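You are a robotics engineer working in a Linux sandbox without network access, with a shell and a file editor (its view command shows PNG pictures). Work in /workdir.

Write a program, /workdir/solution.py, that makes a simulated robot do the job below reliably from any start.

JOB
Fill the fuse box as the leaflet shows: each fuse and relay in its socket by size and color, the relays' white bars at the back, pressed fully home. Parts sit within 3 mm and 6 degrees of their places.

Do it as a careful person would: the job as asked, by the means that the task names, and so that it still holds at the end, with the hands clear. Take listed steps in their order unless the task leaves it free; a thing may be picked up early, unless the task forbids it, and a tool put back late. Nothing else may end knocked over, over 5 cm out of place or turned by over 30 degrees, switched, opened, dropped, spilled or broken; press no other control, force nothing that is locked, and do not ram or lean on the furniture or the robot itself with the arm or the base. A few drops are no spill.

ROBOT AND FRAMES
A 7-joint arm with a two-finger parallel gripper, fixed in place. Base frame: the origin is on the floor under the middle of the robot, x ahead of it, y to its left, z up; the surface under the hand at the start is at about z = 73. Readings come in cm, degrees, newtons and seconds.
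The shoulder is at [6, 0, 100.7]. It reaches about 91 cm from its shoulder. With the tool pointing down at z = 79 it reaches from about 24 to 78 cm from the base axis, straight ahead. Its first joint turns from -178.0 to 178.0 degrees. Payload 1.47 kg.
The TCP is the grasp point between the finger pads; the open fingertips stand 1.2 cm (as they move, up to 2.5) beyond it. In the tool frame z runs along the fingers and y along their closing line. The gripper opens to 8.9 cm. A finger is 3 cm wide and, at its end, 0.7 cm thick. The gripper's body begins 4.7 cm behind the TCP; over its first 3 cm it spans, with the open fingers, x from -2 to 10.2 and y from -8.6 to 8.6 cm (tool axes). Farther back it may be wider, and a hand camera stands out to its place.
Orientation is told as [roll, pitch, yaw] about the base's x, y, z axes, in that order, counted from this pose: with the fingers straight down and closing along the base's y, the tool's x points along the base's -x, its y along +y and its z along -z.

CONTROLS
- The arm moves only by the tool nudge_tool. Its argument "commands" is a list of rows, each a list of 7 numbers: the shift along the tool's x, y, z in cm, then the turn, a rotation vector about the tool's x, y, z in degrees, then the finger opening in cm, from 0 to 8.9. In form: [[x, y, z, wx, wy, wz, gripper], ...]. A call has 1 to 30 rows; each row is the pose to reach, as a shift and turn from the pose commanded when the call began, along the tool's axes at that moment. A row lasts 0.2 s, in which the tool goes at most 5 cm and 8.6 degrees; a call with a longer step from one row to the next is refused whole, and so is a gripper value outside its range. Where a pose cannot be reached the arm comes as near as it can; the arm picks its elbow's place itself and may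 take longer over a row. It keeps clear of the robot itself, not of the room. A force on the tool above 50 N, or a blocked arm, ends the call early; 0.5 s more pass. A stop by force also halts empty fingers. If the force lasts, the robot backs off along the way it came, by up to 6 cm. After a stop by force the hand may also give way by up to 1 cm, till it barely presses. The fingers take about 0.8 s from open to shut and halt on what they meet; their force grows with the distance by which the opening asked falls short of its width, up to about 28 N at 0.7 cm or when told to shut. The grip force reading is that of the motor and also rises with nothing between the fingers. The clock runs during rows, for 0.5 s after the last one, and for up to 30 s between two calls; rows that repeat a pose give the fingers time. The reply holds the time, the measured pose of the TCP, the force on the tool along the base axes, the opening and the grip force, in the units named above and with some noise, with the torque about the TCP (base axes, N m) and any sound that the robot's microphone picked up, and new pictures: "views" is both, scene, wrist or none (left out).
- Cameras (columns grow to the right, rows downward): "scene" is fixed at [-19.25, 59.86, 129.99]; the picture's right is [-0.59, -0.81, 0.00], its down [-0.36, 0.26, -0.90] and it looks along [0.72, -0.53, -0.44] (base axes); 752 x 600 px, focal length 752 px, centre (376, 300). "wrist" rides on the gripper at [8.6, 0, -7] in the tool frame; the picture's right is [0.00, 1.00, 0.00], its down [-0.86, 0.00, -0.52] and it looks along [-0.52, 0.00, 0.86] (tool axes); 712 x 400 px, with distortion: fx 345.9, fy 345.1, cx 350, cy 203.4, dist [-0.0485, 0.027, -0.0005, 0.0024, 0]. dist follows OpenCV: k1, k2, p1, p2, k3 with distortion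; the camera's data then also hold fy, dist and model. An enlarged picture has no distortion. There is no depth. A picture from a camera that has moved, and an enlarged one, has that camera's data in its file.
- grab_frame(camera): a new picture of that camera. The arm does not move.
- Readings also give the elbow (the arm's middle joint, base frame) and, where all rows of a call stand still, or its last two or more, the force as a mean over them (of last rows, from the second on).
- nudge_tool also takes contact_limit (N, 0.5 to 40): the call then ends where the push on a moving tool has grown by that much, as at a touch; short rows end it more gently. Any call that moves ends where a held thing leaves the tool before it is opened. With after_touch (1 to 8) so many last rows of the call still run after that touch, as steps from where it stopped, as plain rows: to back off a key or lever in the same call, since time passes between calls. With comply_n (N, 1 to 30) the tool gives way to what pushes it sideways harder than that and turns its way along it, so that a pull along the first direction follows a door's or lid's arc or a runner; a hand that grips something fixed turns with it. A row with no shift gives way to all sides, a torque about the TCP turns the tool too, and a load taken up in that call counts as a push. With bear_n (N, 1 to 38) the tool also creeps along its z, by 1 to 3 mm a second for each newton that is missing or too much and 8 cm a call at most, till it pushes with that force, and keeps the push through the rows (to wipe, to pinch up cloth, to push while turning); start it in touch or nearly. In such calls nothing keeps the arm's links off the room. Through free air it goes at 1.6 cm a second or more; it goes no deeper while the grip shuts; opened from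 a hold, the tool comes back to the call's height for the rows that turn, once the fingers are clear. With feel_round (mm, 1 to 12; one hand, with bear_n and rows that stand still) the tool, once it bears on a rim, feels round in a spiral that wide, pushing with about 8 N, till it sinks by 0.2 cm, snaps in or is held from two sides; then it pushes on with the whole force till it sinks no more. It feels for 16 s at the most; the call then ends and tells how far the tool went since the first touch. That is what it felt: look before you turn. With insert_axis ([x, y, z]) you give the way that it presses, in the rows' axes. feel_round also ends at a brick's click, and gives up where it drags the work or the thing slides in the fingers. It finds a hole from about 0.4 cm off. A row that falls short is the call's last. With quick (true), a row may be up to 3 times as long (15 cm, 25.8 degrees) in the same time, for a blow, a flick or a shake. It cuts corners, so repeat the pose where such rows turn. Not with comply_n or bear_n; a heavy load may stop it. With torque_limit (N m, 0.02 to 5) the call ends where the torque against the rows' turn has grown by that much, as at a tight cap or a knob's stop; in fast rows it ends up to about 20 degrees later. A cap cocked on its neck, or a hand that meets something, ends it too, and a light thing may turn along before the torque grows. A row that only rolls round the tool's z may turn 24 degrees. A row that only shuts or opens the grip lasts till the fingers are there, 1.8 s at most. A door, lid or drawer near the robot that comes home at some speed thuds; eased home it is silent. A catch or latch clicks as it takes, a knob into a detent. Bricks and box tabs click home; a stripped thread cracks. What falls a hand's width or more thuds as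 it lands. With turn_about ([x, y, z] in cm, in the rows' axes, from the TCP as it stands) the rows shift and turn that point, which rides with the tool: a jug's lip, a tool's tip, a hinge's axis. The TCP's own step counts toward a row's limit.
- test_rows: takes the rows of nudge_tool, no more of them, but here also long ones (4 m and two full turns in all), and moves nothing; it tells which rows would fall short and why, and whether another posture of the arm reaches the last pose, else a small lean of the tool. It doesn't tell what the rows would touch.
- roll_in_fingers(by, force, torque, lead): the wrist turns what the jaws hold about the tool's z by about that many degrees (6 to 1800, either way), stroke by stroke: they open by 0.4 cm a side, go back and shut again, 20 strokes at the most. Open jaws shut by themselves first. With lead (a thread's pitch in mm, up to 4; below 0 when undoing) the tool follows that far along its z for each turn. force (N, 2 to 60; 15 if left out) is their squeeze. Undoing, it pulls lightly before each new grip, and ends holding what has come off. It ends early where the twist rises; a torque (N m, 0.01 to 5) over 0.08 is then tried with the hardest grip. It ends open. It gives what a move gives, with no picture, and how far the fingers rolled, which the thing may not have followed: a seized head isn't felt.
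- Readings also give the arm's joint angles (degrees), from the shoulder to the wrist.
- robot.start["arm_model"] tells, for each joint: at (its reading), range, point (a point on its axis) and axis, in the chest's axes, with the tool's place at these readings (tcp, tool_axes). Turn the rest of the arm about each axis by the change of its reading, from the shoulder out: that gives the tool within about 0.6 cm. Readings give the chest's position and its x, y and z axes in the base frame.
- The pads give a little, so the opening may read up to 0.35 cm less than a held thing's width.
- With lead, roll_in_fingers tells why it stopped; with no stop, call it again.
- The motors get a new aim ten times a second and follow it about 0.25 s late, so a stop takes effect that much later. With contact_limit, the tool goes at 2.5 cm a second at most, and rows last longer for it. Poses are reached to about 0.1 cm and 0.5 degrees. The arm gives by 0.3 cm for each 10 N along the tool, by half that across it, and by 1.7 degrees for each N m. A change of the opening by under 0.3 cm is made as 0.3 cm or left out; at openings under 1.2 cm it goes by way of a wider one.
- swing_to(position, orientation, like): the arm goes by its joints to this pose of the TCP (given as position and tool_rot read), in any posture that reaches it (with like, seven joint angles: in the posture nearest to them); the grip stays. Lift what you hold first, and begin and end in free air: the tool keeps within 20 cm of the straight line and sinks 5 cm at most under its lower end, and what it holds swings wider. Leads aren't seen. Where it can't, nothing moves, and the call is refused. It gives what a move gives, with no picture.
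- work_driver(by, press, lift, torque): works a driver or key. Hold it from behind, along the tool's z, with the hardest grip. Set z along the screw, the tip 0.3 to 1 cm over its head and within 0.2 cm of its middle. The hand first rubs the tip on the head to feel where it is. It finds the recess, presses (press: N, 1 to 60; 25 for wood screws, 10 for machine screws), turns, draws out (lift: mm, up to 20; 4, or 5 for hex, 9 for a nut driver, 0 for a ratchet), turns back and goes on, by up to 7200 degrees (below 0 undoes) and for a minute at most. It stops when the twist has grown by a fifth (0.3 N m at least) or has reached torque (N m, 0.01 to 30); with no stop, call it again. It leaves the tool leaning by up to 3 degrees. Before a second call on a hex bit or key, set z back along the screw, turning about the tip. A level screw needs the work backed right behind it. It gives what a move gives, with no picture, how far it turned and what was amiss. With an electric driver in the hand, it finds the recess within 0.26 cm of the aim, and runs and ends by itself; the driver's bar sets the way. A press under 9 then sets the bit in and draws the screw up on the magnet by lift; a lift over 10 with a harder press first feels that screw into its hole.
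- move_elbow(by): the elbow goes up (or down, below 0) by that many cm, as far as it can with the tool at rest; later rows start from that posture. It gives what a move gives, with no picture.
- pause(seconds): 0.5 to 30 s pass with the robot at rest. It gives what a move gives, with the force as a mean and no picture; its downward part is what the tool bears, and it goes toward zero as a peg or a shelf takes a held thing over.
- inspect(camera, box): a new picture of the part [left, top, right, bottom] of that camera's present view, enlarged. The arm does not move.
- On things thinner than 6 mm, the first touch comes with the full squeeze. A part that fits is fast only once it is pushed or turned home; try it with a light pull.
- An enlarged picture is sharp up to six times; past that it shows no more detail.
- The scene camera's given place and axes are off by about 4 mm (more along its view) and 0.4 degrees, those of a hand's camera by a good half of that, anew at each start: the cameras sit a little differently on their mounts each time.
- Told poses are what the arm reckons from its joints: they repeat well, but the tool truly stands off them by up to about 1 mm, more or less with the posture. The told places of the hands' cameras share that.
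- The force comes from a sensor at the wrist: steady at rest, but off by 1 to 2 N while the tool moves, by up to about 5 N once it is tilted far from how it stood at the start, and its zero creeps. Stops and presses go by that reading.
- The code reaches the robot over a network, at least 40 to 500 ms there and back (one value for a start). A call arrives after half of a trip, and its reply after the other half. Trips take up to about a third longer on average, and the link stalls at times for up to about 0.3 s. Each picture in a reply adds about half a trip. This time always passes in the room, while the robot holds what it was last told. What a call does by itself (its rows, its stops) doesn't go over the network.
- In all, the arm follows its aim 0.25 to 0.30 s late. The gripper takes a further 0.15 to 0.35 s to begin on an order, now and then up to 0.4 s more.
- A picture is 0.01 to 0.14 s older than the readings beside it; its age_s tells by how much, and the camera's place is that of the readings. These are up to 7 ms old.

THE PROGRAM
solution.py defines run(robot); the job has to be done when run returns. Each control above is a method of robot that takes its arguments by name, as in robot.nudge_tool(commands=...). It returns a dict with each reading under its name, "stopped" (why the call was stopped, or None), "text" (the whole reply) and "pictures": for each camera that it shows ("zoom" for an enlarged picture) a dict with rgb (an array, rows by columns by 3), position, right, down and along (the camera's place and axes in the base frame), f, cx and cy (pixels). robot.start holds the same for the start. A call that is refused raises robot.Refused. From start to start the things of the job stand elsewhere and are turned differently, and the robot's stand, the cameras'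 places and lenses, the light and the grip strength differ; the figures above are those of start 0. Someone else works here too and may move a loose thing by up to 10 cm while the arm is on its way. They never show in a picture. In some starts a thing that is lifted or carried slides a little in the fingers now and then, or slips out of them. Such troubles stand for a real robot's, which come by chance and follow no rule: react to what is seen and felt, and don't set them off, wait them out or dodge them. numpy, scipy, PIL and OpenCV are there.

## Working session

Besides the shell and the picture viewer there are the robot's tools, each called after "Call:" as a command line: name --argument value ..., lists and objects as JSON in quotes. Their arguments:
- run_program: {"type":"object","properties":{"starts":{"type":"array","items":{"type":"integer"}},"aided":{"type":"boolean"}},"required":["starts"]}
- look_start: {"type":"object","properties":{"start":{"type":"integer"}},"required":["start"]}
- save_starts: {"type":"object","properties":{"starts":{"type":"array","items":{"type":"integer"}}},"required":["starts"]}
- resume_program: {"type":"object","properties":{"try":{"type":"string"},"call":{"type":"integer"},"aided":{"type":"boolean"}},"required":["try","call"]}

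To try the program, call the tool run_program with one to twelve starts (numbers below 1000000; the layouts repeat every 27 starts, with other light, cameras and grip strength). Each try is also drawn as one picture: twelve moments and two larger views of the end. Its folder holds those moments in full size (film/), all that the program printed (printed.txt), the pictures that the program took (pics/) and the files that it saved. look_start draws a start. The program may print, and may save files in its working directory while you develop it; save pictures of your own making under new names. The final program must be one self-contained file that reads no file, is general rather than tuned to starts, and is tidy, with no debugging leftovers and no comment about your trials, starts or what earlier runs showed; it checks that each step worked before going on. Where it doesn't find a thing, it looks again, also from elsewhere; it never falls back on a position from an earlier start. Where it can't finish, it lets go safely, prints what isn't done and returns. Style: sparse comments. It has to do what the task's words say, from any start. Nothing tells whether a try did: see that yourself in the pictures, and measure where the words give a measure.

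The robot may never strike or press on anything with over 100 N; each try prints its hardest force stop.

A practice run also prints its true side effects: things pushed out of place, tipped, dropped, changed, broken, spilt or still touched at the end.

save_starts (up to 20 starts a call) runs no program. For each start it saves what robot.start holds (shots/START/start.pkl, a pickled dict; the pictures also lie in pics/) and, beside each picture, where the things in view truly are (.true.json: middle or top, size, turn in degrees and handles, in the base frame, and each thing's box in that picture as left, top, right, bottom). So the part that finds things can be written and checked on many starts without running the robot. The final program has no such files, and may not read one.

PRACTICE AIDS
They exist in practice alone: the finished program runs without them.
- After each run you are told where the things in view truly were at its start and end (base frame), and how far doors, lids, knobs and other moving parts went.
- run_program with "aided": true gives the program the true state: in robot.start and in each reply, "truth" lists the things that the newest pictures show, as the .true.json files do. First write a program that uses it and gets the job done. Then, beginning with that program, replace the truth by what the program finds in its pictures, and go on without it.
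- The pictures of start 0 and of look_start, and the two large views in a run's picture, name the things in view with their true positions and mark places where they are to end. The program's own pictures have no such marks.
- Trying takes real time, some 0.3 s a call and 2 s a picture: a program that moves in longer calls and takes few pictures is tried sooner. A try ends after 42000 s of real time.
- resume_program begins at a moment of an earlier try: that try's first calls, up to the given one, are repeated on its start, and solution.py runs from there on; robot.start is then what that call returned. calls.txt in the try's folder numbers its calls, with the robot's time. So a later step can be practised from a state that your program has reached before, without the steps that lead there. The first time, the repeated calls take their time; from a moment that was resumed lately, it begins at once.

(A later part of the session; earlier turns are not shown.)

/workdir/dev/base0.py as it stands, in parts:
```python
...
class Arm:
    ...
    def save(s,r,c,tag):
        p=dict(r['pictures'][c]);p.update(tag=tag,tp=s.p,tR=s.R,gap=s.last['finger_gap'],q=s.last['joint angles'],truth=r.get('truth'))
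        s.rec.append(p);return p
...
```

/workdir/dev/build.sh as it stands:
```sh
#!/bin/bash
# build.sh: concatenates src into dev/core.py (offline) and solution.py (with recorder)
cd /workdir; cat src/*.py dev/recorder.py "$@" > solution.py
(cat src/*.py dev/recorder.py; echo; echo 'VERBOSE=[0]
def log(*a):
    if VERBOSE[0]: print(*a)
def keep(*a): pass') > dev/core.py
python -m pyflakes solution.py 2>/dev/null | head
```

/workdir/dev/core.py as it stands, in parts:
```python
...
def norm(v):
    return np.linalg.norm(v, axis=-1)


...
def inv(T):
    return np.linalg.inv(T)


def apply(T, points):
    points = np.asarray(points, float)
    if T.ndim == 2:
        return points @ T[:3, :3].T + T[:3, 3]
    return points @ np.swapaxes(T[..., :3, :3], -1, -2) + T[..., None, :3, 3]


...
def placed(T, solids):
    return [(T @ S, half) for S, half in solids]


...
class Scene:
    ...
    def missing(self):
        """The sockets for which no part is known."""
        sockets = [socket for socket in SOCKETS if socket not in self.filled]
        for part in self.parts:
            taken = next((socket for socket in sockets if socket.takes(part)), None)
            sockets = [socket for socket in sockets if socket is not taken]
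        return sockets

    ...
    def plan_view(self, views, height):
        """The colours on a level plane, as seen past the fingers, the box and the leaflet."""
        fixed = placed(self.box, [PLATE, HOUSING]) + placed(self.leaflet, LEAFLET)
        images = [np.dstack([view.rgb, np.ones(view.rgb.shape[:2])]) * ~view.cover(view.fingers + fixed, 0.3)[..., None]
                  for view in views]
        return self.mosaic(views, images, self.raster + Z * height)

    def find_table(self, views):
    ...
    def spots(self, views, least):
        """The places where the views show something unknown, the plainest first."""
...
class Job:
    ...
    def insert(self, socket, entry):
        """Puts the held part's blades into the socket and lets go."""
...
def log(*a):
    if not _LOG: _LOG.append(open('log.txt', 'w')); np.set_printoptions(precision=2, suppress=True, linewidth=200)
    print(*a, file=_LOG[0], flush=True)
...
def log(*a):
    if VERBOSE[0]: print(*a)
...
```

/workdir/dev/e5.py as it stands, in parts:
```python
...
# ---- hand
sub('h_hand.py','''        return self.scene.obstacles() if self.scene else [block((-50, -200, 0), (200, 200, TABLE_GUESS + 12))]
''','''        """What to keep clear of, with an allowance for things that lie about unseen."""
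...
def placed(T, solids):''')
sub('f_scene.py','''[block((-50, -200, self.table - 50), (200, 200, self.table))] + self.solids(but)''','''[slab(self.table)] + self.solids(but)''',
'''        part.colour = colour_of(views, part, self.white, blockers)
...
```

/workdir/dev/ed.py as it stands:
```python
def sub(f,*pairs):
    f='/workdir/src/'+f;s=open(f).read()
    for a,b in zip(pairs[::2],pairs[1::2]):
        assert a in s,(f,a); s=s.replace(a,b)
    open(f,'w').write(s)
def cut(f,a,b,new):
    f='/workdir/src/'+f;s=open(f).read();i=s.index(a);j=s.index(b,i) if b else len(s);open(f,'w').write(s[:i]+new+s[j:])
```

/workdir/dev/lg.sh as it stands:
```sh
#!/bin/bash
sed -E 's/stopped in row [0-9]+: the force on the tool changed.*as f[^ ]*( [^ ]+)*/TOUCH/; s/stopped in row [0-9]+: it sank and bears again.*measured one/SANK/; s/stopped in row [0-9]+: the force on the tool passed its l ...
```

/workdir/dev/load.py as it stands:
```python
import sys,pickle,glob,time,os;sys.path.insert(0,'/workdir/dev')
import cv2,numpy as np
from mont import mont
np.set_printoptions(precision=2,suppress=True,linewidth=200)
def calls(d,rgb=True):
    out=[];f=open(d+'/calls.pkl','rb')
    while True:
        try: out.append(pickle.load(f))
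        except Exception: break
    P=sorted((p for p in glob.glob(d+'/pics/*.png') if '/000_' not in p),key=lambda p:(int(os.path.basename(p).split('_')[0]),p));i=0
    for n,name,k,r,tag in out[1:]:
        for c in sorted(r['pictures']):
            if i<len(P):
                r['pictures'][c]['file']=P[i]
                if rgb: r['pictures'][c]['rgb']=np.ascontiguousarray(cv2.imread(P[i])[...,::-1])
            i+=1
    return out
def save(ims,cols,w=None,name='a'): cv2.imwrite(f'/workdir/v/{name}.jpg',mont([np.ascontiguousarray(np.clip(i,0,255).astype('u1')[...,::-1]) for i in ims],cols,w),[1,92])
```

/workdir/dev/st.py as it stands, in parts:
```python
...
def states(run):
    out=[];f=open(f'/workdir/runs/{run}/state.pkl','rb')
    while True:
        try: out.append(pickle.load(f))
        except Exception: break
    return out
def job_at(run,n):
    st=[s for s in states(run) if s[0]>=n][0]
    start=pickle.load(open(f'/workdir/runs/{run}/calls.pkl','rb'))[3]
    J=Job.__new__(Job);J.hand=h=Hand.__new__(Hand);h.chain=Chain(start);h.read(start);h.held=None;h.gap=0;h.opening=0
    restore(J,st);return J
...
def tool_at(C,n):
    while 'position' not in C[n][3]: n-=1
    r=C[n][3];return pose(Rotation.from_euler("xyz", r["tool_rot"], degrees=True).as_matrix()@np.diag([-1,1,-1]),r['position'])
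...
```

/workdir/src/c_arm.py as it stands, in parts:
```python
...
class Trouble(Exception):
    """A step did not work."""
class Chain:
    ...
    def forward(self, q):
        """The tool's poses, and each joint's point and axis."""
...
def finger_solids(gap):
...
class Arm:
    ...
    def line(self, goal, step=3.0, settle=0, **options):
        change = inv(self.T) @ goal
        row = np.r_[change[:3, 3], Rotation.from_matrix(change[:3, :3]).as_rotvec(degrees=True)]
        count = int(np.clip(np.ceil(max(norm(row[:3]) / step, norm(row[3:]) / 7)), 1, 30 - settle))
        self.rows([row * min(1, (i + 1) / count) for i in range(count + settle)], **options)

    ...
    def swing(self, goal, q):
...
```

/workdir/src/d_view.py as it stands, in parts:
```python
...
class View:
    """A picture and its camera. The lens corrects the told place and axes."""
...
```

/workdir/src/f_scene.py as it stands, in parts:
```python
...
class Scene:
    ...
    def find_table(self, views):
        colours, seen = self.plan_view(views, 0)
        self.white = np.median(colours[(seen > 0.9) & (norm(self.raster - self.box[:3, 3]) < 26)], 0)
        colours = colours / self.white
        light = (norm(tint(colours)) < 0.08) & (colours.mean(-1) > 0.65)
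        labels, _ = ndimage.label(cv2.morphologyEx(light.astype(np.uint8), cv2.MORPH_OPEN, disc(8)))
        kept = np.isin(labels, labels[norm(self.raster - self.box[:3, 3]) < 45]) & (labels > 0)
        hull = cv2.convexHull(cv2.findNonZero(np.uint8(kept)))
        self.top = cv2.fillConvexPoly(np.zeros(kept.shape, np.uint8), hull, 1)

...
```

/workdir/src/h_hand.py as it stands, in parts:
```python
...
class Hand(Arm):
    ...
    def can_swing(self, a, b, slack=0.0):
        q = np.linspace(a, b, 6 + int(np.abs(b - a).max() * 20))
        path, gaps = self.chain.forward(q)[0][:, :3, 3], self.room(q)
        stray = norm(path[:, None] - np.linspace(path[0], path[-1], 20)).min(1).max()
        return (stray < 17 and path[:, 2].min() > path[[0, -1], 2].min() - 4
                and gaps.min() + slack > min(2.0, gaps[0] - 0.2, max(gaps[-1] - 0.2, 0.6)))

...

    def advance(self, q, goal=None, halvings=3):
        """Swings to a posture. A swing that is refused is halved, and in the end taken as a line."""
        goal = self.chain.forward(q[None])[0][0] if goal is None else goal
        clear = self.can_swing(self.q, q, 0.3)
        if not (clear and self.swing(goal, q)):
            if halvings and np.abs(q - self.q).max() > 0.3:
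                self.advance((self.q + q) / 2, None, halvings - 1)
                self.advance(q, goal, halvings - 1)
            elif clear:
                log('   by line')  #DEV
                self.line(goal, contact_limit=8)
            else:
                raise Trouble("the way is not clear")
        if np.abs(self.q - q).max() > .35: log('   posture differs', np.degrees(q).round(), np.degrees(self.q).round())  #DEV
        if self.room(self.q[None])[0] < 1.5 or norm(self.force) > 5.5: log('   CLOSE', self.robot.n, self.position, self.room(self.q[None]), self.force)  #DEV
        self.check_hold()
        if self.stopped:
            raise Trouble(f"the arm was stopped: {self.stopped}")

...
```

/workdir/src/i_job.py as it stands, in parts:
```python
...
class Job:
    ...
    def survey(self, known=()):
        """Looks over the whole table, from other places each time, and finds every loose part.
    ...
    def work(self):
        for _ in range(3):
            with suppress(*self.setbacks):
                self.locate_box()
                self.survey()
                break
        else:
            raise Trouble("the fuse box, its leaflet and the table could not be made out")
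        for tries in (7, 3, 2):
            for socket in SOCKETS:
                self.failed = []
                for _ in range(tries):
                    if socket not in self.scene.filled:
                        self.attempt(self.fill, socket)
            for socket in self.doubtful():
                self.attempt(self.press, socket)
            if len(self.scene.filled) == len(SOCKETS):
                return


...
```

```bash
cd /workdir && sed -n 446,625p /tmp/l.txt | grep -v -E "settle|posture" | cut -c1-140
```

```text
 press 1411 [ 0.02 0.03 -0.02] [-3.8 0.1 21.3] snap None
SOCKET maxi fuse 6 (yellow) call 1412 time (2968, 624, 926)
TROUBLE 1412 no such part was found 
leaflet 1.279805377805245 [81.22 6.84 72.98] -0.18260474987946237
 survey 1456 0 0 19 [array([ 58.57, -23.52]), array([66.65, 32.24])]
 REFUSED 1467 swing_to
 REFUSED 1469 swing_to
 REFUSED 1471 swing_to
 by line
 REFUSED 1473 swing_to
 REFUSED 1474 swing_to
 REFUSED 1475 swing_to
 by line
 REFUSED 1477 swing_to
 REFUSED 1478 swing_to
 by line
 REFUSED 1480 swing_to
 by line
 REFUSED 1482 swing_to
 REFUSED 1483 swing_to
 REFUSED 1484 swing_to
 by line
 REFUSED 1486 swing_to
 by line
 REFUSED 1488 swing_to
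 REFUSED 1489 swing_to
 by line
 REFUSED 1491 swing_to
 by line
 REFUSED 1495 swing_to
 REFUSED 1497 swing_to
 REFUSED 1498 swing_to
 by line
 REFUSED 1500 swing_to
 by line
 seen [16.49 -6.7 73.78] 3 None maxi fuse [18.14 -7.84 74.96] [0. 0.19 0.98] 0.4 37 0.34 0.40 0.40
 seen [ 17.48 -13.7 73.78] 3 None maxi fuse [ 17.29 -11.77 74.92] [-0. 0.56 0.83] 0.37 41 0.31 0.35 0.37
 seen [18.3 18.55 73.78] 3 None maxi fuse [17.16 18.21 74.87] [-0. 0.42 0.91] 0.43 41 0.35 0.33 0.42
 REFUSED 1539 swing_to
 REFUSED 1541 swing_to
 REFUSED 1543 swing_to
 REFUSED 1545 swing_to
 by line
 seen [18.29 12.55 73.78] 3 black small relay [17.73 13.13 74.2 ] [-1. -0.08 0.01] 0.37 38 0.37 0.37 0.32
 REFUSED 1550 swing_to
 REFUSED 1552 swing_to
 REFUSED 1553 swing_to
 by line
 REFUSED 1555 swing_to
 REFUSED 1556 swing_to
 by line
 REFUSED 1558 swing_to
 by line
 REFUSED 1562 swing_to
 REFUSED 1563 swing_to
 REFUSED 1564 swing_to
 by line
 REFUSED 1566 swing_to
 REFUSED 1567 swing_to
 by line
 REFUSED 1569 swing_to
 by line
 REFUSED 1571 swing_to
 REFUSED 1572 swing_to
 REFUSED 1573 swing_to
 by line
 REFUSED 1575 swing_to
 by line
 REFUSED 1577 swing_to
 REFUSED 1578 swing_to
 by line
 REFUSED 1580 swing_to
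 by line
 CLOSE 1582 [38.51 -5.75 77.48] [0.44] [-0.7 0.7 -1.8]
 seen [18.27 5.8 73.78] 3 None maxi fuse [18.47 7.71 75.25] [-0.02 0.23 0.97] 0.44 36 0.33 0.43 0.44
 seen [ 18.95 -25.95 73.78] 3 None maxi fuse [ 20.24 -24.65 75.65] [0. 0.27 0.96] 0.37 39 0.31 0.31 0.36
 seen [ 18.46 -20.7 73.78] 3 None cartridge fuse [ 19.8 -21.01 75.07] [-0.02 -0.24 0.97] 0.39 27 0.34 0.38 0.37
 seen [44.27 3.99 73.78] 3 yellow maxi fuse [44.03 3.96 73.46] [ 0.01 1. -0.01] 0.9 47
SOCKET maxi fuse 6 (yellow) call 1617 time (3246, 708, 1032)
 pick 1617 yellow maxi fuse [44.03 3.96 73.46] cost 3.2 width 2.9 open 4.1 skew 0 lean 1 -> 0
 hover [-0.01 0. -0.05] 0.5 0.96 15.1
 gap 2.88 [-0.8 0.7 -1.9]
 load -0.1
 held [-0.04 -0.04 0.01] [-1.02 -0.4 -0.8 ] 0.95 12.9 
 seen [39.57 23.95 73.45] 3 yellow maxi fuse [39.6 23.88 73.44] [ 0. 1. -0.01] 0.92 48
 pick 1642 yellow maxi fuse [39.6 23.88 73.44] cost 7.8 width 2.9 open 4.1 skew 0 lean 60 -> 30
 hover [-0. -0. -0.05] 0.4 0.89 16.5
 gap 2.88 [-0.6 0.5 -2.1]
 load 0.2
 box error [-0. -0. -0.] 1 0.0
 held [-0.01 0.01 0.03] [-0.21 -0.6 0.16] 0.92 15.2 
 held [0.02 0.01 0.01] [-0.75 0.26 -0.19] 0.94 14.1 
 over 1663 [-0. -0.03 0.28] [-0.66 0.27 -0.35] [-0.1 0.8 -2.2] None 
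 down 1664 [ 0.02 -0. -0.34] [-0.66 0.18 -0.3 ] [ 0. 0.6 -2.5] TOUCH 
 felt 1665 [-0.01 0.08 -0.78] [-2.76 -0.86 0.4 ] [-0.7 1.2 -2.1] SANK 
 touch [-0. -0.03 0.44] [-0.2 0.2 -2.5]
 press 1674 [ 0.08 -0.05 -0.03] [-3.5 0.9 15. ] snap None
 press 1675 [ 0.08 -0.05 -0.03] [-2.3 0.9 21.9] None
 check large relay 1 (black) [ 0.03 -0.01 -0.06] 1.3 0.73 36
 check large relay 2 (grey) [-0.06 -0. 0.01] 1.6 0.75 48
 check large relay 3 (grey) [-0.04 0.06 0.06] 3.0 0.66 48
 check large relay 4 (black) [ 0.03 -0.07 -0.1 ] 1.2 0.8 37
 check small relay 1 (blue) [-0. -0.03 -0.01] 0.4 0.78 32
 check small relay 2 (black) [ 0.02 -0.05 -0.03] 1.4 0.72 32
 check small relay 3 (blue) [ 0.01 -0.04 -0. ] 0.8 0.73 32
 check small relay 4 (black) [ 0.01 -0.06 -0.03] 1.4 0.77 32
 check cartridge fuse 1 (pink) [ 0.03 -0.04 0.06] 0.9 0.7 23
 check cartridge fuse 2 (green) [-0. -0.03 -0.02] 1.1 0.65 24
 check cartridge fuse 3 (red) [ 0.01 -0.02 -0.02] 0.9 0.75 24
 check cartridge fuse 4 (pink) [ 0.01 -0.04 0.04] 1.1 0.65 24
 check cartridge fuse 5 (yellow) [-0.01 -0.06 0.02] 1.5 0.67 23
 check cartridge fuse 6 (green) [-0.01 -0.04 0. ] 0.9 0.62 23
 check maxi fuse 1 (orange) [ 0.02 -0. -0. ] 1.3 0.74 19
 check maxi fuse 2 (yellow) [ 0.03 0.01 -0.04] 1.3 0.6 21
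 check maxi fuse 3 (blue) [ 0.02 -0.01 -0.04] 0.9 0.64 30
 check maxi fuse 4 (green) [ 0.02 -0.07 -0.04] 1.8 0.67 31
 check maxi fuse 5 (orange) [ 0.02 -0.05 -0.03] 1.7 0.68 22
 check maxi fuse 6 (yellow) [ 0.05 -0.07 0.04] 1.9 0.68 19
END 1685 (3351, 718, 1032)
leaflet 1.2833276192807825 [81.22 6.84 72.98] -0.49368912316014285
 survey 1734 0 0 5 [array([66.66, 32.16]), array([ 58.33, -23.52])]
END leaflet [81.15 6.68] -1.1 first [81.22 6.59] -0.0 trays [array([66.66, 32.16]), array([ 58.33, -23.52])] first [array([ 58.43,
```

```bash
cd /workdir && cat > dev/tb.py <<'E'
from st import *
def survey_views(run,which=0):
    C=calls('/workdir/runs/'+run,False)
    ns=[int(l.split()[1]) for l in open(f'/workdir/runs/{run}/log.txt') if l.startswith(' survey')]
    n=ns[which];J=job_at(run,n-1 if which==0 else n)
    idx=[i for i in range(n,max(0,n-60),-1) if C[i][1]=='grab_frame'][:12][::-1]
    views=[]
    for i in idx:
        told=dict(C[i][3]['pictures']['wrist']);told['rgb']=np.ascontiguousarray(cv2.imread(told['file'])[...,::-1])
        views.append(View(told,J.hand.lens,placed(tool_at(C,i),finger_solids(0))))
    return J,views
if __name__=='__main__':
    ims=[]
    for run in sys.argv[1:]:
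        J,views=survey_views(run);s=J.scene;s.parts=[];s.filled={}
        s.find_table(views);col,seen=s.plan_view(views,0)
        sp=s.spots(views,0.12)
        im=np.ascontiguousarray(np.clip(col,0,255).astype('u1'))
        cv2.drawContours(im,cv2.findContours(s.top,cv2.RETR_LIST,cv2.CHAIN_APPROX_NONE)[0],-1,(255,0,0),1)
        for p in sp:
            c=(apply(inv(s.box),p)[:2]+s.HALF)*s.SCALE;cv2.circle(im,(int(c[1]),int(c[0])),8,(255,0,255),1)
        print(run,len(sp));ims.append(im)
    save(ims,2)
E
dev/build.sh; cd dev; python tb.py 026_start52 026_start51 026_start46 026_start43
```

```text
026_start52 37
026_start51 24
026_start46 30
026_start43 31
```

View /workdir/v/a.jpg

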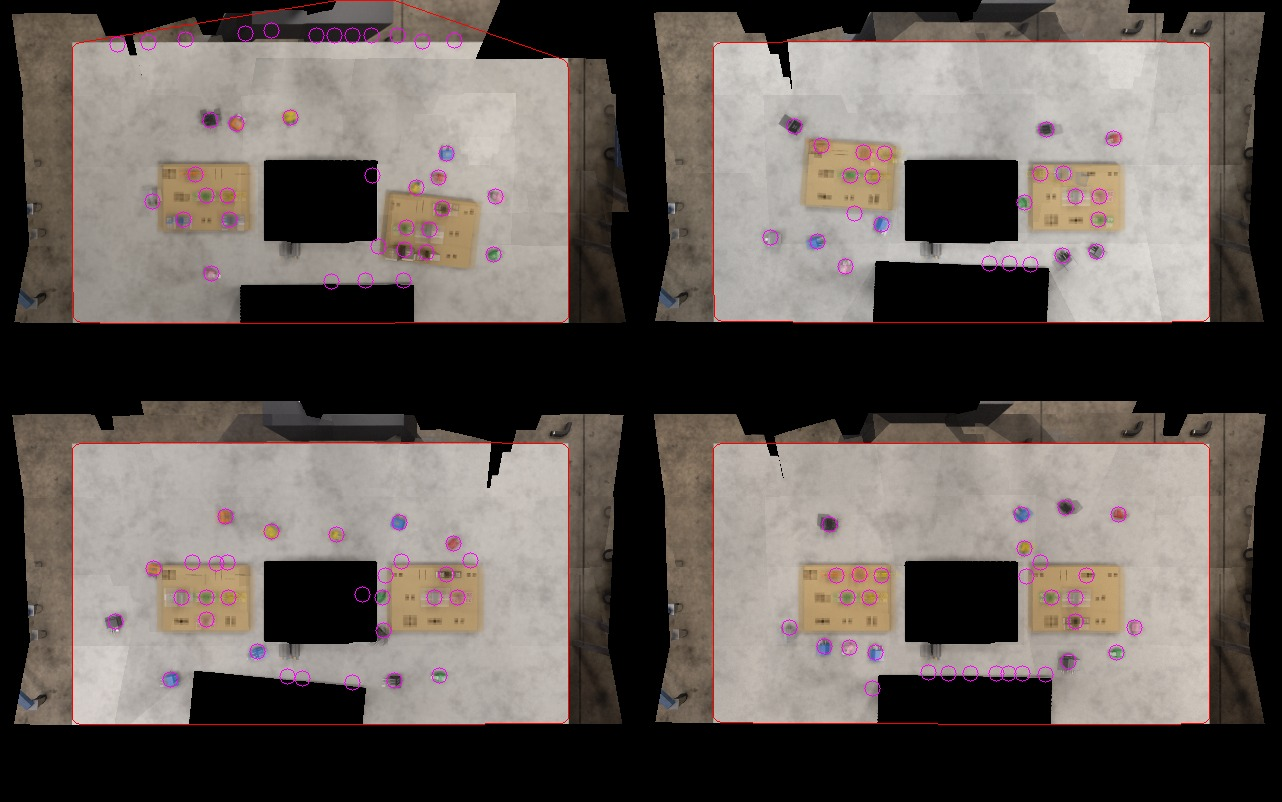

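```bash
cd /workdir && python - <<'E'
import sys;sys.path.insert(0,'dev')
from ed import *
sub('f_scene.py',"""< 45]) & (labels > 0)
""","""< 45]) & (labels > 0)
        kept &= norm(self.raster[..., :2]) > 40  # the robot's own stand may be as light as the table
""")
E
dev/build.sh; for d in runs/02[3-6]_* runs/019_* runs/020_*; do n=$(grep -c "by line" $d/log.txt 2>/dev/null); r=$(grep -c REFUSED $d/log.txt 2>/dev/null); [ "$r" != 0 ] && echo $d line $n refused $r; done; grep -h REFUSED runs/02[3-6]_*/log.txt | sed -E 's/REFUSED [0-9]+//' | sort | uniq -c | sort -rn | head
```

```text
runs/023_start24 line refused
runs/024_start24 line 0 refused 1
runs/025_start27 line 0 refused 6
runs/025_start29 line 0 refused 3
runs/025_start30 line 0 refused 2
runs/025_start31 line 0 refused 2
runs/025_start32 line 0 refused 8
runs/025_start34 line 0 refused 7
runs/025_start37 line 0 refused 1
runs/025_start45 line 0 refused 1
runs/026_start38 line 0 refused 7
runs/026_start39 line 0 refused 4
runs/026_start41 line 0 refused 4
runs/026_start43 line 0 refused 8
runs/026_start46 line 0 refused 4
runs/026_start51 line 0 refused 6
runs/026_start52 line 30 refused 69
runs/019_start24 line refused
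runs/020_start24 line refused
    133     swing_to it found no way there; nothing moved
```

```bash
cd /workdir/dev && cat > tb2.py <<'E'
from tb import *
from multiprocessing import Pool
def f(run):
    try:
        J,views=survey_views(run);s=J.scene;s.parts=[];s.filled={}
        old=s.top.copy();s.find_table(views)
        P=apply(inv(s.box),s.raster[s.top>0]);sp=s.spots(views,0.12)
        return run,old.sum()//16,s.top.sum()//16,P.min(0)[:2],P.max(0)[:2],len(sp),round(min(norm(p[:2]) for p in sp)),s.box[:2,3]
    except Exception as e: return run,repr(e)
if __name__=='__main__':
    runs=sorted(os.path.basename(d) for d in glob.glob('/workdir/runs/02[3-6]_*'))
    with Pool(4) as p:
        for r in p.imap(f,runs): print(*r)
E
nproc; timeout 550 python tb2.py
```

```text
2
023_start24 FileNotFoundError(2, 'No such file or directory')
024_start24 8361 10672 [-50.   -70.75] [27.75 77.75] 1415 17 [64.46  0.11]
025_start27 8820 8797 [-39.5 -62. ] [31.25 62.  ] 23 40 [59.51  0.01]
025_start29 8802 8781 [-39.5 -62. ] [31.25 61.75] 25 46 [59.49  0.09]
025_start30 8708 8706 [-39.75 -62.  ] [30.25 62.  ] 23 50 [64.48 -5.02]
025_start31 8955 8853 [-39.75 -62.  ] [31.25 62.25] 21 41 [59.5   0.01]
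025_start32 8759 8759 [-39.75 -62.  ] [30.75 62.  ] 27 47 [64.53 -5.04]
025_start34 8796 8796 [-39.5 -62. ] [31.25 62.  ] 26 49 [64.56 -0.01]
025_start37 8725 8725 [-39.75 -62.  ] [30.5 62. ] 21 41 [64.48 -4.96]
025_start45 8766 8763 [-39.75 -62.  ] [30.75 62.  ] 28 55 [69.47 -0.03]
026_start38 8769 8769 [-39.5 -62. ] [31. 62.] 23 50 [64.49 -0.04]
026_start39 8721 8721 [-39.5 -62. ] [31.25 62.  ] 23 45 [59.48  4.85]
026_start41 8687 8687 [-39.5 -62. ] [30.25 62.  ] 24 47 [ 69.51 -10.03]
026_start43 8737 8737 [-39.5 -62. ] [30.75 62.  ] 31 50 [64.5  10.02]
026_start46 8772 8750 [-39.5 -62. ] [30.75 62.  ] 30 43 [59.53 -0.01]
026_start51 8739 8730 [-39.75 -62.  ] [30.5 62. ] 24 51 [64.49 -0.  ]
026_start52 9353 8714 [-40. -62.] [30.75 62.  ] 25 39 [59.52  4.96]
```

```bash
cd /workdir && python - <<'E'
import sys;sys.path.insert(0,'dev')
from ed import *
cut('h_hand.py','    def advance(','        if np.abs(self.q - q).max() > .35','''    def advance(self, q, goal=None, halvings=4):
        """Swings to a posture. A swing that is refused is halved, and a short one is taken as a line."""
        goal = self.chain.forward(q[None])[0][0] if goal is None else goal
        clear, short = self.can_swing(self.q, q, 0.3), np.abs(q - self.q).max() < 0.3
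        if not (clear and self.swing(goal, q)):
            if halvings and not short:
                self.advance((self.q + q) / 2, None, halvings - 1)
                self.advance(q, goal, halvings - 1)
            elif clear and short:
                log('   by line')  #DEV
                self.line(goal, contact_limit=8)
            else:
                raise Trouble("the way is not clear")
''')
E
dev/build.sh; sed -n 80,112p /tmp/l.txt | cut -c1-140; echo; for d in runs/02[5-6]_*; do dev/lg.sh $(basename $d) 200 | grep " seen" | python -c "
import sys,re
for l in sys.stdin:
    t=l.split(']')[-1].split()
    if 0.5<float(t[0])<0.75: print('$d'[5:],l.strip())
"; done | cut -c1-170 | head -50
```

```text
 seen [ 59.68 -37.04 73.78] 3 grey large relay [ 58.02 -36.18 74.4 ] [-1. -0. -0.01] 0.81 53
 seen [ 52.95 -26.28 75.58] 3 orange maxi fuse [ 52.9 -26.44 75.92] [-0. -0. 1.] 0.96 31
 seen [ 19.92 -37.95 73.78] 3 None cartridge fuse [ 19.95 -38.86 75.06] [-0.02 0.32 0.95] 0.4 27 0.29 0.27 0.40
 seen [56.32 28.96 73.78] 3 yellow cartridge fuse [56.56 28.75 73.64] [-0. -1. -0.] 0.91 31
 seen [66.32 26.44 75.58] 3 green cartridge fuse [66.07 26.43 75.8 ] [-0. 0. 1.] 0.95 24
 seen [61.59 35.45 75.58] 3 black small relay [61.48 35.72 76.08] [0.01 0.01 1. ] 0.95 31
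 seen [72.58 31.43 75.58] 3 black small relay [72.29 31.58 76.09] [ 0.01 -0. 1. ] 0.98 32
 seen [79.57 25.66 73.78] 3 grey large relay [81.23 24.87 75.54] [-0.14 0.07 0.99] 0.42 43 0.41 0.42 0.39
 seen [79.55 16.16 73.78] 3 grey large relay [81.66 15.52 74.44] [-1. 0.01 -0.04] 0.61 34 0.44 0.61 0.42
 seen [ 20.41 -45.45 73.78] 3 None maxi fuse [ 20.4 -44.17 75.6 ] [0. 0.34 0.94] 0.38 39 0.29 0.27 0.38
 seen [79.78 7.66 73.78] 3 grey large relay [81.75 7.92 74.1 ] [-1. 0.01 -0.03] 0.6 32 0.50 0.60 0.43
 seen [71.3 19.43 73.78] 3 None maxi fuse [69.57 19.79 74.91] [-0. 0.32 0.95] 0.42 36 0.35 0.38 0.39
 seen [53.55 17.97 74.28] 3 None maxi fuse [54.09 16.89 76.09] [ 0. -0.01 1. ] 0.45 34 0.45 0.45 0.45
 box spot [65. 12.79 77.65] 0.52 38
 box spot [65.41 -2.95 77.65] 0.44 46
 box spot [53.5 13.11 78.3 ] 0.46 31
 box spot [53.33 3.34 79.48] 0.43 39
 box spot [53.33 9.44 79.47] 0.43 36
 box spot [65.72 1.89 77.53] 0.42 43
 box spot [65.73 6.98 77.57] 0.42 45
 box spot [61.71 -2.25 78.35] 0.45 28
 box spot [53.45 6.35 79.47] 0.42 38
 box spot [61.72 12.19 78.31] 0.43 31
 box spot [65.4 3.22 78.25] 0.42 32
 box spot [54.37 -3.24 78.19] 0.46 19
 box spot [61.72 7.04 78.3 ] 0.4 32
 box spot [57.36 6.32 78.25] 0.4 33
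 box spot [57.34 -3.13 78.31] 0.4 29
 box spot [54.38 3.29 78.3 ] 0.39 33
 box spot [62.79 2.86 77.55] 0.37 46
 box spot [56.39 3.53 79.45] 0.37 38
 box spot [57.99 12.24 77.75] 0.36 46
 box spot [59.41 6.76 78.57] 0.32 38

026_start38 seen [46.51 31.97 73.77] 3 None cartridge fuse [48.42 30.11 73.86] [1. 0.05 0. ] 0.6 10 0.35 0.35 0.60
026_start52 seen [79.55 16.16 73.78] 3 grey large relay [81.66 15.52 74.44] [-1. 0.01 -0.04] 0.61 34 0.44 0.61 0.42
026_start52 seen [79.78 7.66 73.78] 3 grey large relay [81.75 7.92 74.1 ] [-1. 0.01 -0.03] 0.6 32 0.50 0.60 0.43
026_start52 seen [65. 12.79 77.65] 3 None cartridge fuse [65.29 12.57 77.78] [ 0.05 1. -0.02] 0.58 35 0.57 0.58 0.60
026_start52 seen [65.41 -2.95 77.65] 3 None maxi fuse [67.01 -2.89 79.02] [-0. 0.53 0.84] 0.57 36 0.47 0.46 0.57
026_start52 seen [53.5 13.11 78.3 ] 3 grey large relay [53.59 12.51 78.4 ] [-0.01 0.01 1. ] 0.53 48 0.53 0.53 0.61
026_start52 seen [76.35 38.42 73.78] 3 None cartridge fuse [75.16 41.11 73.91] [-1. -0.02 0.06] 0.55 18 0.34 0.47 0.37
026_start52 seen [ 83.72 -16.85 73.78] 3 None cartridge fuse [ 81.47 -13.1 74.16] [-0.99 -0.13 -0.03] 0.71 13 0.23 0.71 0.26
```

```bash
cd /workdir/dev && python - <<'E'
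from st import *
for run in sorted(os.path.basename(d) for d in glob.glob('/workdir/runs/02[56]_*')):
    st=states(run)[0];print(run,len(st[8]),[(k,c,T[:3,3].round(1)) for k,T,c in st[8] if T[0,3]>st[2][0,3]-1.5 and abs(T[1,3]-st[2][1,3])<22])
E
cd ..; cat src/b_things.py; grep -n "CLEAR" src/*.py | head -3
```

```text
025_start27 20 []
025_start29 20 []
025_start30 20 []
025_start31 20 []
025_start32 20 []
025_start34 20 []
025_start37 20 []
025_start45 20 []
026_start38 20 []
026_start39 20 []
026_start41 20 []
026_start43 20 []
026_start46 20 []
026_start51 20 []
026_start52 19 []
# ---------------------------------------------------------------- the things

@dataclass(frozen=True)
class Kind:
    """A part's shape. Its origin lies under the middle of its body, with z up and the bar at +x."""
    name: str
    size: tuple
    pin: float
    blades: tuple  # x, y, width along x, width along y
    window: tuple = None

    @property
    def keyed(self):
        return self.window is None

    @property
    def middle(self):
        return Z * self.size[2] / 2

    def gripped_at(self, axis):
        """The point midway between fingers that close along this axis."""
        return self.middle - Z * self.pin / 2 * (axis == 2)

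    @cached_property
    def body(self):
        return pose(position=self.middle), np.array(self.size) / 2

    @cached_property
    def prongs(self):
        return [block((x - a / 2, y - b / 2, -self.pin), (x + a / 2, y + b / 2, 0))
                for x, y, a, b in self.blades]

    @cached_property
    def solids(self):
        return [self.body, block(corners(self.prongs).min(0), corners(self.prongs).max(0))]

    @cached_property
    def cores(self):
        """Solids that hide what lies behind the part, but not its own edges."""
        return grown([self.body], -0.07) + grown(self.prongs, -0.02)

    @cached_property
    def prints(self):
        """A relay's white bar, or a fuse's two windows."""
        x, y, z = self.body[1]
        if self.keyed:
            return [block((x - 0.49, 0.13 - y, 2 * z), (x - 0.12, y - 0.13, 2 * z + 0.01))]
        width, low, high = self.window
        return [block((-width / 2, side * y, low), (width / 2, side * (y + 0.01), high)) for side in (-1, 1)]

    @cached_property
    def outline(self):
        return np.concatenate([edges(self.body, 0.1)] + [edges(s) for s in self.prongs + self.prints])


LARGE = Kind("large relay", (2.8, 2.8, 2.6), 1.1,
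             ((0, 0.84, 0.63, 0.08), (0, -0.84, 0.63, 0.08),
              (0.84, 0, 0.08, 0.63), (-0.8, 0, 0.63, 0.08)))
SMALL = Kind("small relay", (2.3, 1.55, 2.6), 1.1,
             ((0.7, 0.45, 0.48, 0.08), (0.7, -0.45, 0.48, 0.08),
              (0, 0, 0.08, 0.63), (-0.75, 0, 0.08, 0.63)))
CARTRIDGE = Kind("cartridge fuse", (1.7, 1.3, 2.1), 1.0,
                 ((0, 0.36, 0.8, 0.08), (0, -0.36, 0.8, 0.08)), (0.76, 0.6, 1.4))
MAXI = Kind("maxi fuse", (2.9, 0.9, 2.2), 1.2,
            ((0.815, 0, 0.8, 0.08), (-0.815, 0, 0.8, 0.08)), (1.3, 0.6, 1.4))

# The leaflet's steps: the kind, its row's place on the box, the pitch, the colours from the left.
STEPS = ((LARGE, 6.2, 5.2, ("black", "grey", "grey", "black")),
         (SMALL, 2.0, 5.2, ("blue", "black", "blue", "black")),
         (CARTRIDGE, -1.8, 3.4, ("pink", "green", "red", "pink", "yellow", "green")),
         (MAXI, -6.0, 3.4, ("orange", "yellow", "blue", "green", "orange", "yellow")))


@dataclass(eq=False)
class Socket:
    kind: Kind
    colour: str
    number: int
    place: np.ndarray

    def __str__(self):
        return f"{self.kind.name} {self.number} ({self.colour})"

    def takes(self, part):
        return (part.kind, part.colour) == (self.kind, self.colour)


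SOCKETS = [Socket(kind, colour, i + 1, np.array([x, pitch * ((len(colours) - 1) / 2 - i), 0]))
           for kind, x, pitch, colours in STEPS for i, colour in enumerate(colours)]

HUES = {"red": 0, "orange": 28, "yellow": 53, "green": 138, "blue": 218, "pink": 321}
TAN = np.array([0.16, 0.05, -0.21])

# The box is told from the middle of its top, a tray likewise, the leaflet from its lower edge.
TABLE_GUESS, BOX_HEIGHT, TRAY_HEIGHT = 73.0, 4.23, 1.8
HOUSING = block((-9.3, -11, -BOX_HEIGHT), (9.3, 11, -0.03))
PLATE = block((-9.65, -13.8, -BOX_HEIGHT), (9.65, 13.8, -3.73))
FITTINGS = [block((9, -8.2, -3.3), (13.9, -5.8, -0.75)),
            *(block((-1.4, 11 * y, -3.8), (1.4, 12.9 * y, -3.0)) for y in (-1, 1)),
            *(block((-0.55, 11.5 * y, -3.8), (0.55, 12.6 * y, -2.5)) for y in (-1, 1)),
            *(block((8 * x, 12.2 * y, -3.8), (9.2 * x, 13.4 * y, -3.1)) for x in (-1, 1) for y in (-1, 1))]
TRAY = block((-7.9, -10.8, -TRAY_HEIGHT), (7.9, 10.8, 0))
PAGE = pose(turn(Y, -60), (0, 0, 0.3))
LEAFLET = [block((-0.3, -21.2, -0.5), (30, 21.2, 0.1), PAGE), block((0, -21.2, 0), (22, 21.2, 0.3))]
# The leaflet's pictures: x, y, height, width, turn, darkness.
PANELS = ((19.7, 15.3, 4.9, 7.6, -10, 1), (18.2, 5.2, 4.6, 7.8, -10, 0.5), (18.3, -4.8, 4.6, 7.8, -10, 0.5),
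          (18.3, -14.9, 4.6, 7.8, -10, 0.5), (5.2, 14.9, 4.6, 7.8, -10, 0.5), (6.2, 2.5, 7.2, 11.8, -10, 1),
          (5.2, -12.5, 8.4, 12.1, 0, 1), (28.1, 13.3, 2, 13.5, 0, 0.45), (12.6, -11.6, 1.4, 13, 0, 0.45))


src/e_fit.py:79:CLEAR = 0.78  # the share of its contour at which a fit is beyond doubt
src/f_scene.py:197:        if thorough and part.share < CLEAR and self.missing():
src/i_job.py:118:            if part and (len(spots) == 1 or part.share > CLEAR and bar_seen(own, part) >= 0.5 * part.kind.keyed):
```

```bash
cd /workdir && python - <<'E'
import sys;sys.path.insert(0,'dev')
from ed import *
sub('i_job.py',"""                self.survey()
                break
""","""                self.survey()
                if self.scene.missing():
                    self.survey(self.scene.parts)
                break
""")
E
dev/build.sh; cat src/a_geom.py src/d_view.py | grep -v '#DEV$'
```

```text
"""Fills the fuse box with its relays and fuses. Lengths are in cm, poses are 4x4 matrices."""
import itertools
from contextlib import suppress
from dataclasses import dataclass, replace
from functools import cached_property, lru_cache

import cv2
import numpy as np
from numpy.lib.stride_tricks import sliding_window_view
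from scipy import ndimage
from scipy.optimize import least_squares
from scipy.spatial.transform import Rotation

# ---------------------------------------------------------------- geometry

X, Y, Z = np.eye(3)
CORNERS = np.array(list(itertools.product((-1.0, 1.0), repeat=3)))


def norm(v):
    return np.linalg.norm(v, axis=-1)


def unit(v):
    return v / np.maximum(norm(v), 1e-9)[..., None]


def turn(axis, degrees):
    return Rotation.from_rotvec(np.multiply.outer(np.radians(degrees), axis)).as_matrix()


def pose(rotation=np.eye(3), position=(0, 0, 0)):
    shape = np.broadcast_shapes(np.shape(rotation)[:-2], np.shape(position)[:-1])
    T = np.zeros(shape + (4, 4))
    T[..., :3, :3], T[..., :3, 3], T[..., 3, 3] = rotation, position, 1
    return T


def flat_pose(x, y, z, yaw):
    return pose(turn(Z, yaw), (x, y, z))


def bearing(v):
    return np.degrees(np.arctan2(v[1], v[0]))


def yaw_of(T):
    return bearing(T[:, 0])


def inv(T):
    return np.linalg.inv(T)


def apply(T, points):
    points = np.asarray(points, float)
    if T.ndim == 2:
        return points @ T[:3, :3].T + T[:3, 3]
    return points @ np.swapaxes(T[..., :3, :3], -1, -2) + T[..., None, :3, 3]


def shifted(T, by):
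    return pose(T[..., :3, :3], T[..., :3, 3] + by)


def angle_between(A, B):
    cosine = ((A[..., :3, :3] * B[..., :3, :3]).sum((-1, -2)) - 1) / 2
    return np.degrees(np.arccos(np.clip(cosine, -1, 1)))


def grid(*axes):
    return np.stack(np.meshgrid(*axes, indexing="ij"), -1).reshape(-1, len(axes))


def block(low, high, T=np.eye(4)):
    """A solid cuboid, as the pose of its middle and its half sizes."""
    low, high = np.asarray(low, float), np.asarray(high, float)
    return T @ pose(position=(low + high) / 2), np.abs(high - low) / 2


def slab(top):
    return block((-50, -200, 0), (200, 200, top))


def placed(T, solids):
    return [(T @ S, half) for S, half in solids]


def grown(solids, by):
    return [(T, half + by) for T, half in solids]


def corners(solids):
    return np.concatenate([apply(T, CORNERS * half) for T, half in solids])


def near(point, solids, reach):
    return [solid for solid in solids if distance(point, [solid]) < reach]


def distance(points, solids):
    """Signed distance from each point to the nearest solid."""
    points = np.asarray(points, np.float32)
    flat = np.ascontiguousarray(points.reshape(-1, 3).T)
    best = np.full(flat.shape[1], 99, np.float32)
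    for T, half in solids:
        T = T.astype(np.float32)
        d = np.abs(T[:3, :3].T @ (flat - T[:3, 3:])) - half.astype(np.float32)[:, None]
        best = np.minimum(best, np.sqrt((np.maximum(d, 0) ** 2).sum(0)) + np.minimum(d.max(0), 0))
    return best.reshape(points.shape[:-1])


def separation(T, a, b):
    """The gap between a cuboid at the origin and one at each of the poses T, by their half sizes."""
    R, t = T[:, :3, :3], T[:, :3, 3]
    S, j, k = np.abs(R), [1, 2, 0], [2, 0, 1]
    faces = np.maximum(np.abs(t) - a - S @ b, np.abs((t[:, None] @ R)[:, 0]) - a @ S - b)
    edges = (np.abs(t[:, k, None] * R[:, j] - t[:, j, None] * R[:, k]) - a[j, None] * S[:, k]
             - a[k, None] * S[:, j] - b[j] * S[:, :, k] - b[k] * S[:, :, j])
    return np.maximum(faces.max(1), ((edges - 1e-3) / np.sqrt(1.000001 - R ** 2)).max((1, 2)))


def clearance(poses, solids, obstacles, most=1.0):
    """The least gap between the obstacles and the solids, carried to each of the poses."""
    gaps = np.full(len(poses), float(most))
    for S, half in solids:
        live = np.flatnonzero(gaps > -0.3)
        T = poses[live] @ S
        for obstacle in obstacles:
            close = distance(T[:, :3, 3], [obstacle]) - norm(half) < gaps[live]
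            if close.any():
                gap = separation(inv(obstacle[0]) @ T[close], obstacle[1], half)
                gaps[live[close]] = np.minimum(gaps[live[close]], gap)
    return gaps


def edges(solid, chamfer=0.0, spacing=0.25):
    """Points along a solid's edges, each with its stretch of the edge and the two faces' normals."""
    (T, half), rows = solid, []
    for along, a, b in itertools.permutations(np.eye(3)):
        length = 2 * (half @ along - 0.15)
        count = int(np.ceil(length / spacing))
        for n, m, i in itertools.product((a, -a), (b, -b), range(count)):
            point = along * length * ((i + 0.5) / count - 0.5) + n * half + m * (half - chamfer)
            rows.append((point, along * length / count, n, unit(n + m)))
    return carried(T, np.array(rows))


def carried(T, outline):
    outline = (outline.reshape(-1, 3) @ T[:3, :3].T).reshape(outline.shape)
    outline[:, 0] += T[:3, 3]
    return outline


def hidden(eye, points, solids):
    """Whether a solid lies between the eye and each point."""
    result = np.zeros(len(points), bool)
    for T, half in solids:
        start = ((eye - T[:3, 3]) @ T[:3, :3]).reshape(-1, 3).T
        ray = T[:3, :3].T @ (points - eye).T + 1e-9
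        a, b = (-half[:, None] - start) / ray, (half[:, None] - start) / ray
        enter, leave = np.minimum(a, b).max(0), np.maximum(a, b).min(0)
        result |= (enter < leave) & (enter < 1) & (leave > 0)
    return result


# ---------------------------------------------------------------- pictures

class View:
    """A picture and its camera. The lens corrects the told place and axes."""

    def __init__(self, told, lens=np.zeros(6), fingers=()):
        self.told, self.rgb, self.fingers = told, told["rgb"], list(fingers)
        self.f = np.array([told["f"], told.get("fy") or told["f"]])
        self.centre = np.array([told["cx"], told["cy"]]) - 0.5
        self.size = np.array(self.rgb.shape[1::-1])
        self.dist = np.array(told["dist"] if told.get("dist") is not None else np.zeros(5), float)
        self.correct(lens)

    def correct(self, lens):
        told = self.told
        axes = Rotation.from_matrix(np.transpose([told["right"], told["down"], told["along"]]))
        error = Rotation.from_rotvec(lens[3:6], degrees=True)
        self.T = pose(axes.as_matrix(), told["position"]) @ pose(error.as_matrix(), lens[:3])
        self.eye = self.T[:3, 3]

    def depth(self, points):
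        return (points - self.eye) @ self.T[:3, 2]

    def project(self, points):
        local = (points - self.eye) @ self.T[:3, :3]
        depth = np.maximum(local[..., 2], 0.1)
        x, y = local[..., 0] / depth, local[..., 1] / depth
        if self.dist.any():
            k1, k2, p1, p2, k3 = self.dist
            x, y = np.clip(x, -1.6, 1.6), np.clip(y, -1.2, 1.2)
            r = x * x + y * y
            x, y = (x * k + 2 * p1 * x * y + p2 * (r + 2 * x * x),
                    y * k + 2 * p2 * x * y + p1 * (r + 2 * y * y))
        return np.stack([x, y], -1) * self.f + self.centre

    def misses(self, points, pixels):
        """How far the points lie beside the rays through the pixels."""
        return ((self.project(points) - pixels) * self.depth(points)[:, None] / self.f).ravel()

    def on_plane(self, pixels, z):
        flat = (np.reshape(pixels, (-1, 1, 2)) - self.centre) / self.f
        flat = cv2.undistortPoints(flat, np.eye(3), self.dist)[:, 0]
        rays = np.c_[flat, np.ones(len(flat))] @ self.T[:3, :3].T
        return self.eye + rays * (z - self.eye[2]) / np.minimum(rays[:, 2:], -1e-3)

    def shows(self, points, border=2):
        pixels = self.project(points)
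        return ((pixels > border) & (pixels < self.size - 1 - border)).all(-1) & (self.depth(points) > 1)

    def sample(self, points, image=None):
        """The colours at a two-dimensional array of points."""
        return cv2.remap(self.rgb if image is None else image, self.project(points).astype(np.float32),
                         None, cv2.INTER_LINEAR, borderMode=cv2.BORDER_REPLICATE).astype(np.float32)

    def cover(self, solids, grow=0.0):
        """The pixels that the solids cover."""
        mask = np.zeros(self.rgb.shape[:2], np.uint8)
        for T, half in solids:
            points = skin([(T, half + grow)], 6)
            pixels = self.project(points[self.depth(points) > 0.5])
            if len(pixels) > 2:
                hull = cv2.convexHull(np.clip(pixels * 8, -8e4, 8e4).astype(np.int32))
                cv2.fillConvexPoly(mask, hull, 1, shift=3)
        return mask > 0


def sheet(T, half, scale):
    """A raster of points on the xy plane of T, with rows along x."""
    nx, ny = np.round(np.multiply(half, scale)).astype(int)
    points = grid(np.arange(-nx, nx + 1) / scale, np.arange(-ny, ny + 1) / scale, [0])
    return apply(T, points).reshape(2 * nx + 1, 2 * ny + 1, 3)


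def blur(image, sigma):
    return cv2.GaussianBlur(np.asarray(image, np.float32), (0, 0), sigma)


def summit(scores):
    """The highest score and its offset from the middle of the array, to a fraction of a cell."""
    at = np.unravel_index(scores.argmax(), scores.shape)
    offset = at - (np.array(scores.shape) - 1) / 2
    for axis, (line, i) in enumerate(((scores[:, at[1]], at[0]), (scores[at[0]], at[1]))):
        if 0 < i < len(line) - 1:
            a, b, c = line[i - 1:i + 2]
            offset[axis] += 0.5 * (a - c) / min(a - 2 * b + c, -1e-9)
    return scores[at], offset


# ---------------------------------------------------------------- finding the box

def socket_marks(kind, points, soft):
    """How light the print round a socket is at these points of its frame."""
    def inside(x, y, a, b):
        d = np.maximum(np.abs(points[..., 0] - x) - a / 2, np.abs(points[..., 1] - y) - b / 2)
        return np.clip(0.5 - d / soft, 0, 1)

    a, b, _ = kind.size
    marks = inside(0, -0.02, a + 0.3, b + 0.3) - inside(0, -0.02, a + 0.14, b + 0.14)
    if kind.keyed:
        marks += inside(a / 2 + 0.3, 0, 0.22, b - 0.28)
    for x, y, a, b in kind.blades:
        marks += 0.6 * inside(x, y, a + 0.27, b + 0.27) - 0.8 * inside(x, y, a + 0.12, b + 0.12)
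    return marks.astype(np.float32)


def find_box(view, z):
    """The pose of the box's top in one picture, and how well it matches."""
    def band(image):
        return blur(image, 1.0) - blur(image, 4.0)

    scale = 4
    points = sheet(np.eye(4), (16, 16), scale)
    drawing = np.where((np.abs(points[..., :2]) < HOUSING[1][:2] - 0.1).all(-1), 0, 0.3)
    for socket in SOCKETS:
        local = points - socket.place
        label = (np.abs(local[..., 0] + socket.kind.size[0] / 2 + 0.6) < 0.3) & (np.abs(local[..., 1]) < 0.8)
        drawing += socket_marks(socket.kind, local, 1 / scale) + 0.4 * label
    area = flat_pose(60, 0, z, 0)
    points = sheet(area, (48, 70), 2 * scale)
    image = cv2.pyrDown(np.log(view.sample(points).mean(-1) + 30))
    image = np.clip(band(image), -0.1, 0.1) * view.shows(points[::2, ::2])
    image += np.random.default_rng(0).normal(0, 0.01, image.shape).astype(np.float32)
    found = []
    for yaw in range(-180, 180, 3):
        template = band(ndimage.rotate(drawing, yaw, reshape=False, order=1, mode="nearest"))
        scores = cv2.matchTemplate(image, np.clip(template, -0.08, 0.08), cv2.TM_CCORR_NORMED)
        score, offset = summit(scores)
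        found.append((score, area @ flat_pose(*offset / scale, 0, yaw)))
    return max(found, key=lambda item: item[0])


def sight_sockets(view, box, sockets, reach, blockers=()):
    """The sockets that the picture shows: their places on the box and their pixels."""
    places, pixels, scale = [], [], 30
    for socket in sockets:
        T, half = box @ pose(position=socket.place), np.array(socket.kind.size[:2]) / 2 + 0.28
        rim = sheet(T, half, 1).reshape(-1, 3)
        if not view.shows(rim).all() or hidden(view.eye, rim, view.fingers + list(blockers)).mean() > 0.2:
            continue
        template = blur(socket_marks(socket.kind, sheet(np.eye(4), half, scale), 1 / scale), 1.0)
        image = view.sample(sheet(T, half + reach, scale)).mean(-1)
        score, offset = summit(cv2.matchTemplate(image, template, cv2.TM_CCOEFF_NORMED))
        if score > 0.55:
            places.append(socket.place)
            pixels.append(view.project(apply(T, (*offset / scale, 0))))
    return np.reshape(places, (-1, 3)), np.reshape(pixels, (-1, 2))


def calibrate(views, box, lens, reach):
    """The box's pose and the camera's errors that best explain the sockets in all the views."""
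    sights = [sight_sockets(view, box, SOCKETS, reach) for view in views]
    if sum(len(places) for places, _ in sights) < 6 * len(views):
        raise Trouble("the box's sockets are not in view")

    def misfit(v):
        errors = [0.1 * v[4:], [0.03 * (v[2] - box[2, 3])]]
        for view, (places, pixels) in zip(views, sights):
            view.correct(v[4:])
            errors.append(view.misses(apply(flat_pose(*v[:4]), places), pixels))
        return np.concatenate(errors)

    best = least_squares(misfit, np.r_[box[:3, 3], yaw_of(box), lens], loss="soft_l1", f_scale=0.03).x
    if np.median(np.abs(misfit(best))) > 0.06:
        raise Trouble("the box's sockets do not fit its shape")
    return flat_pose(*best[:4]), best[4:]
```

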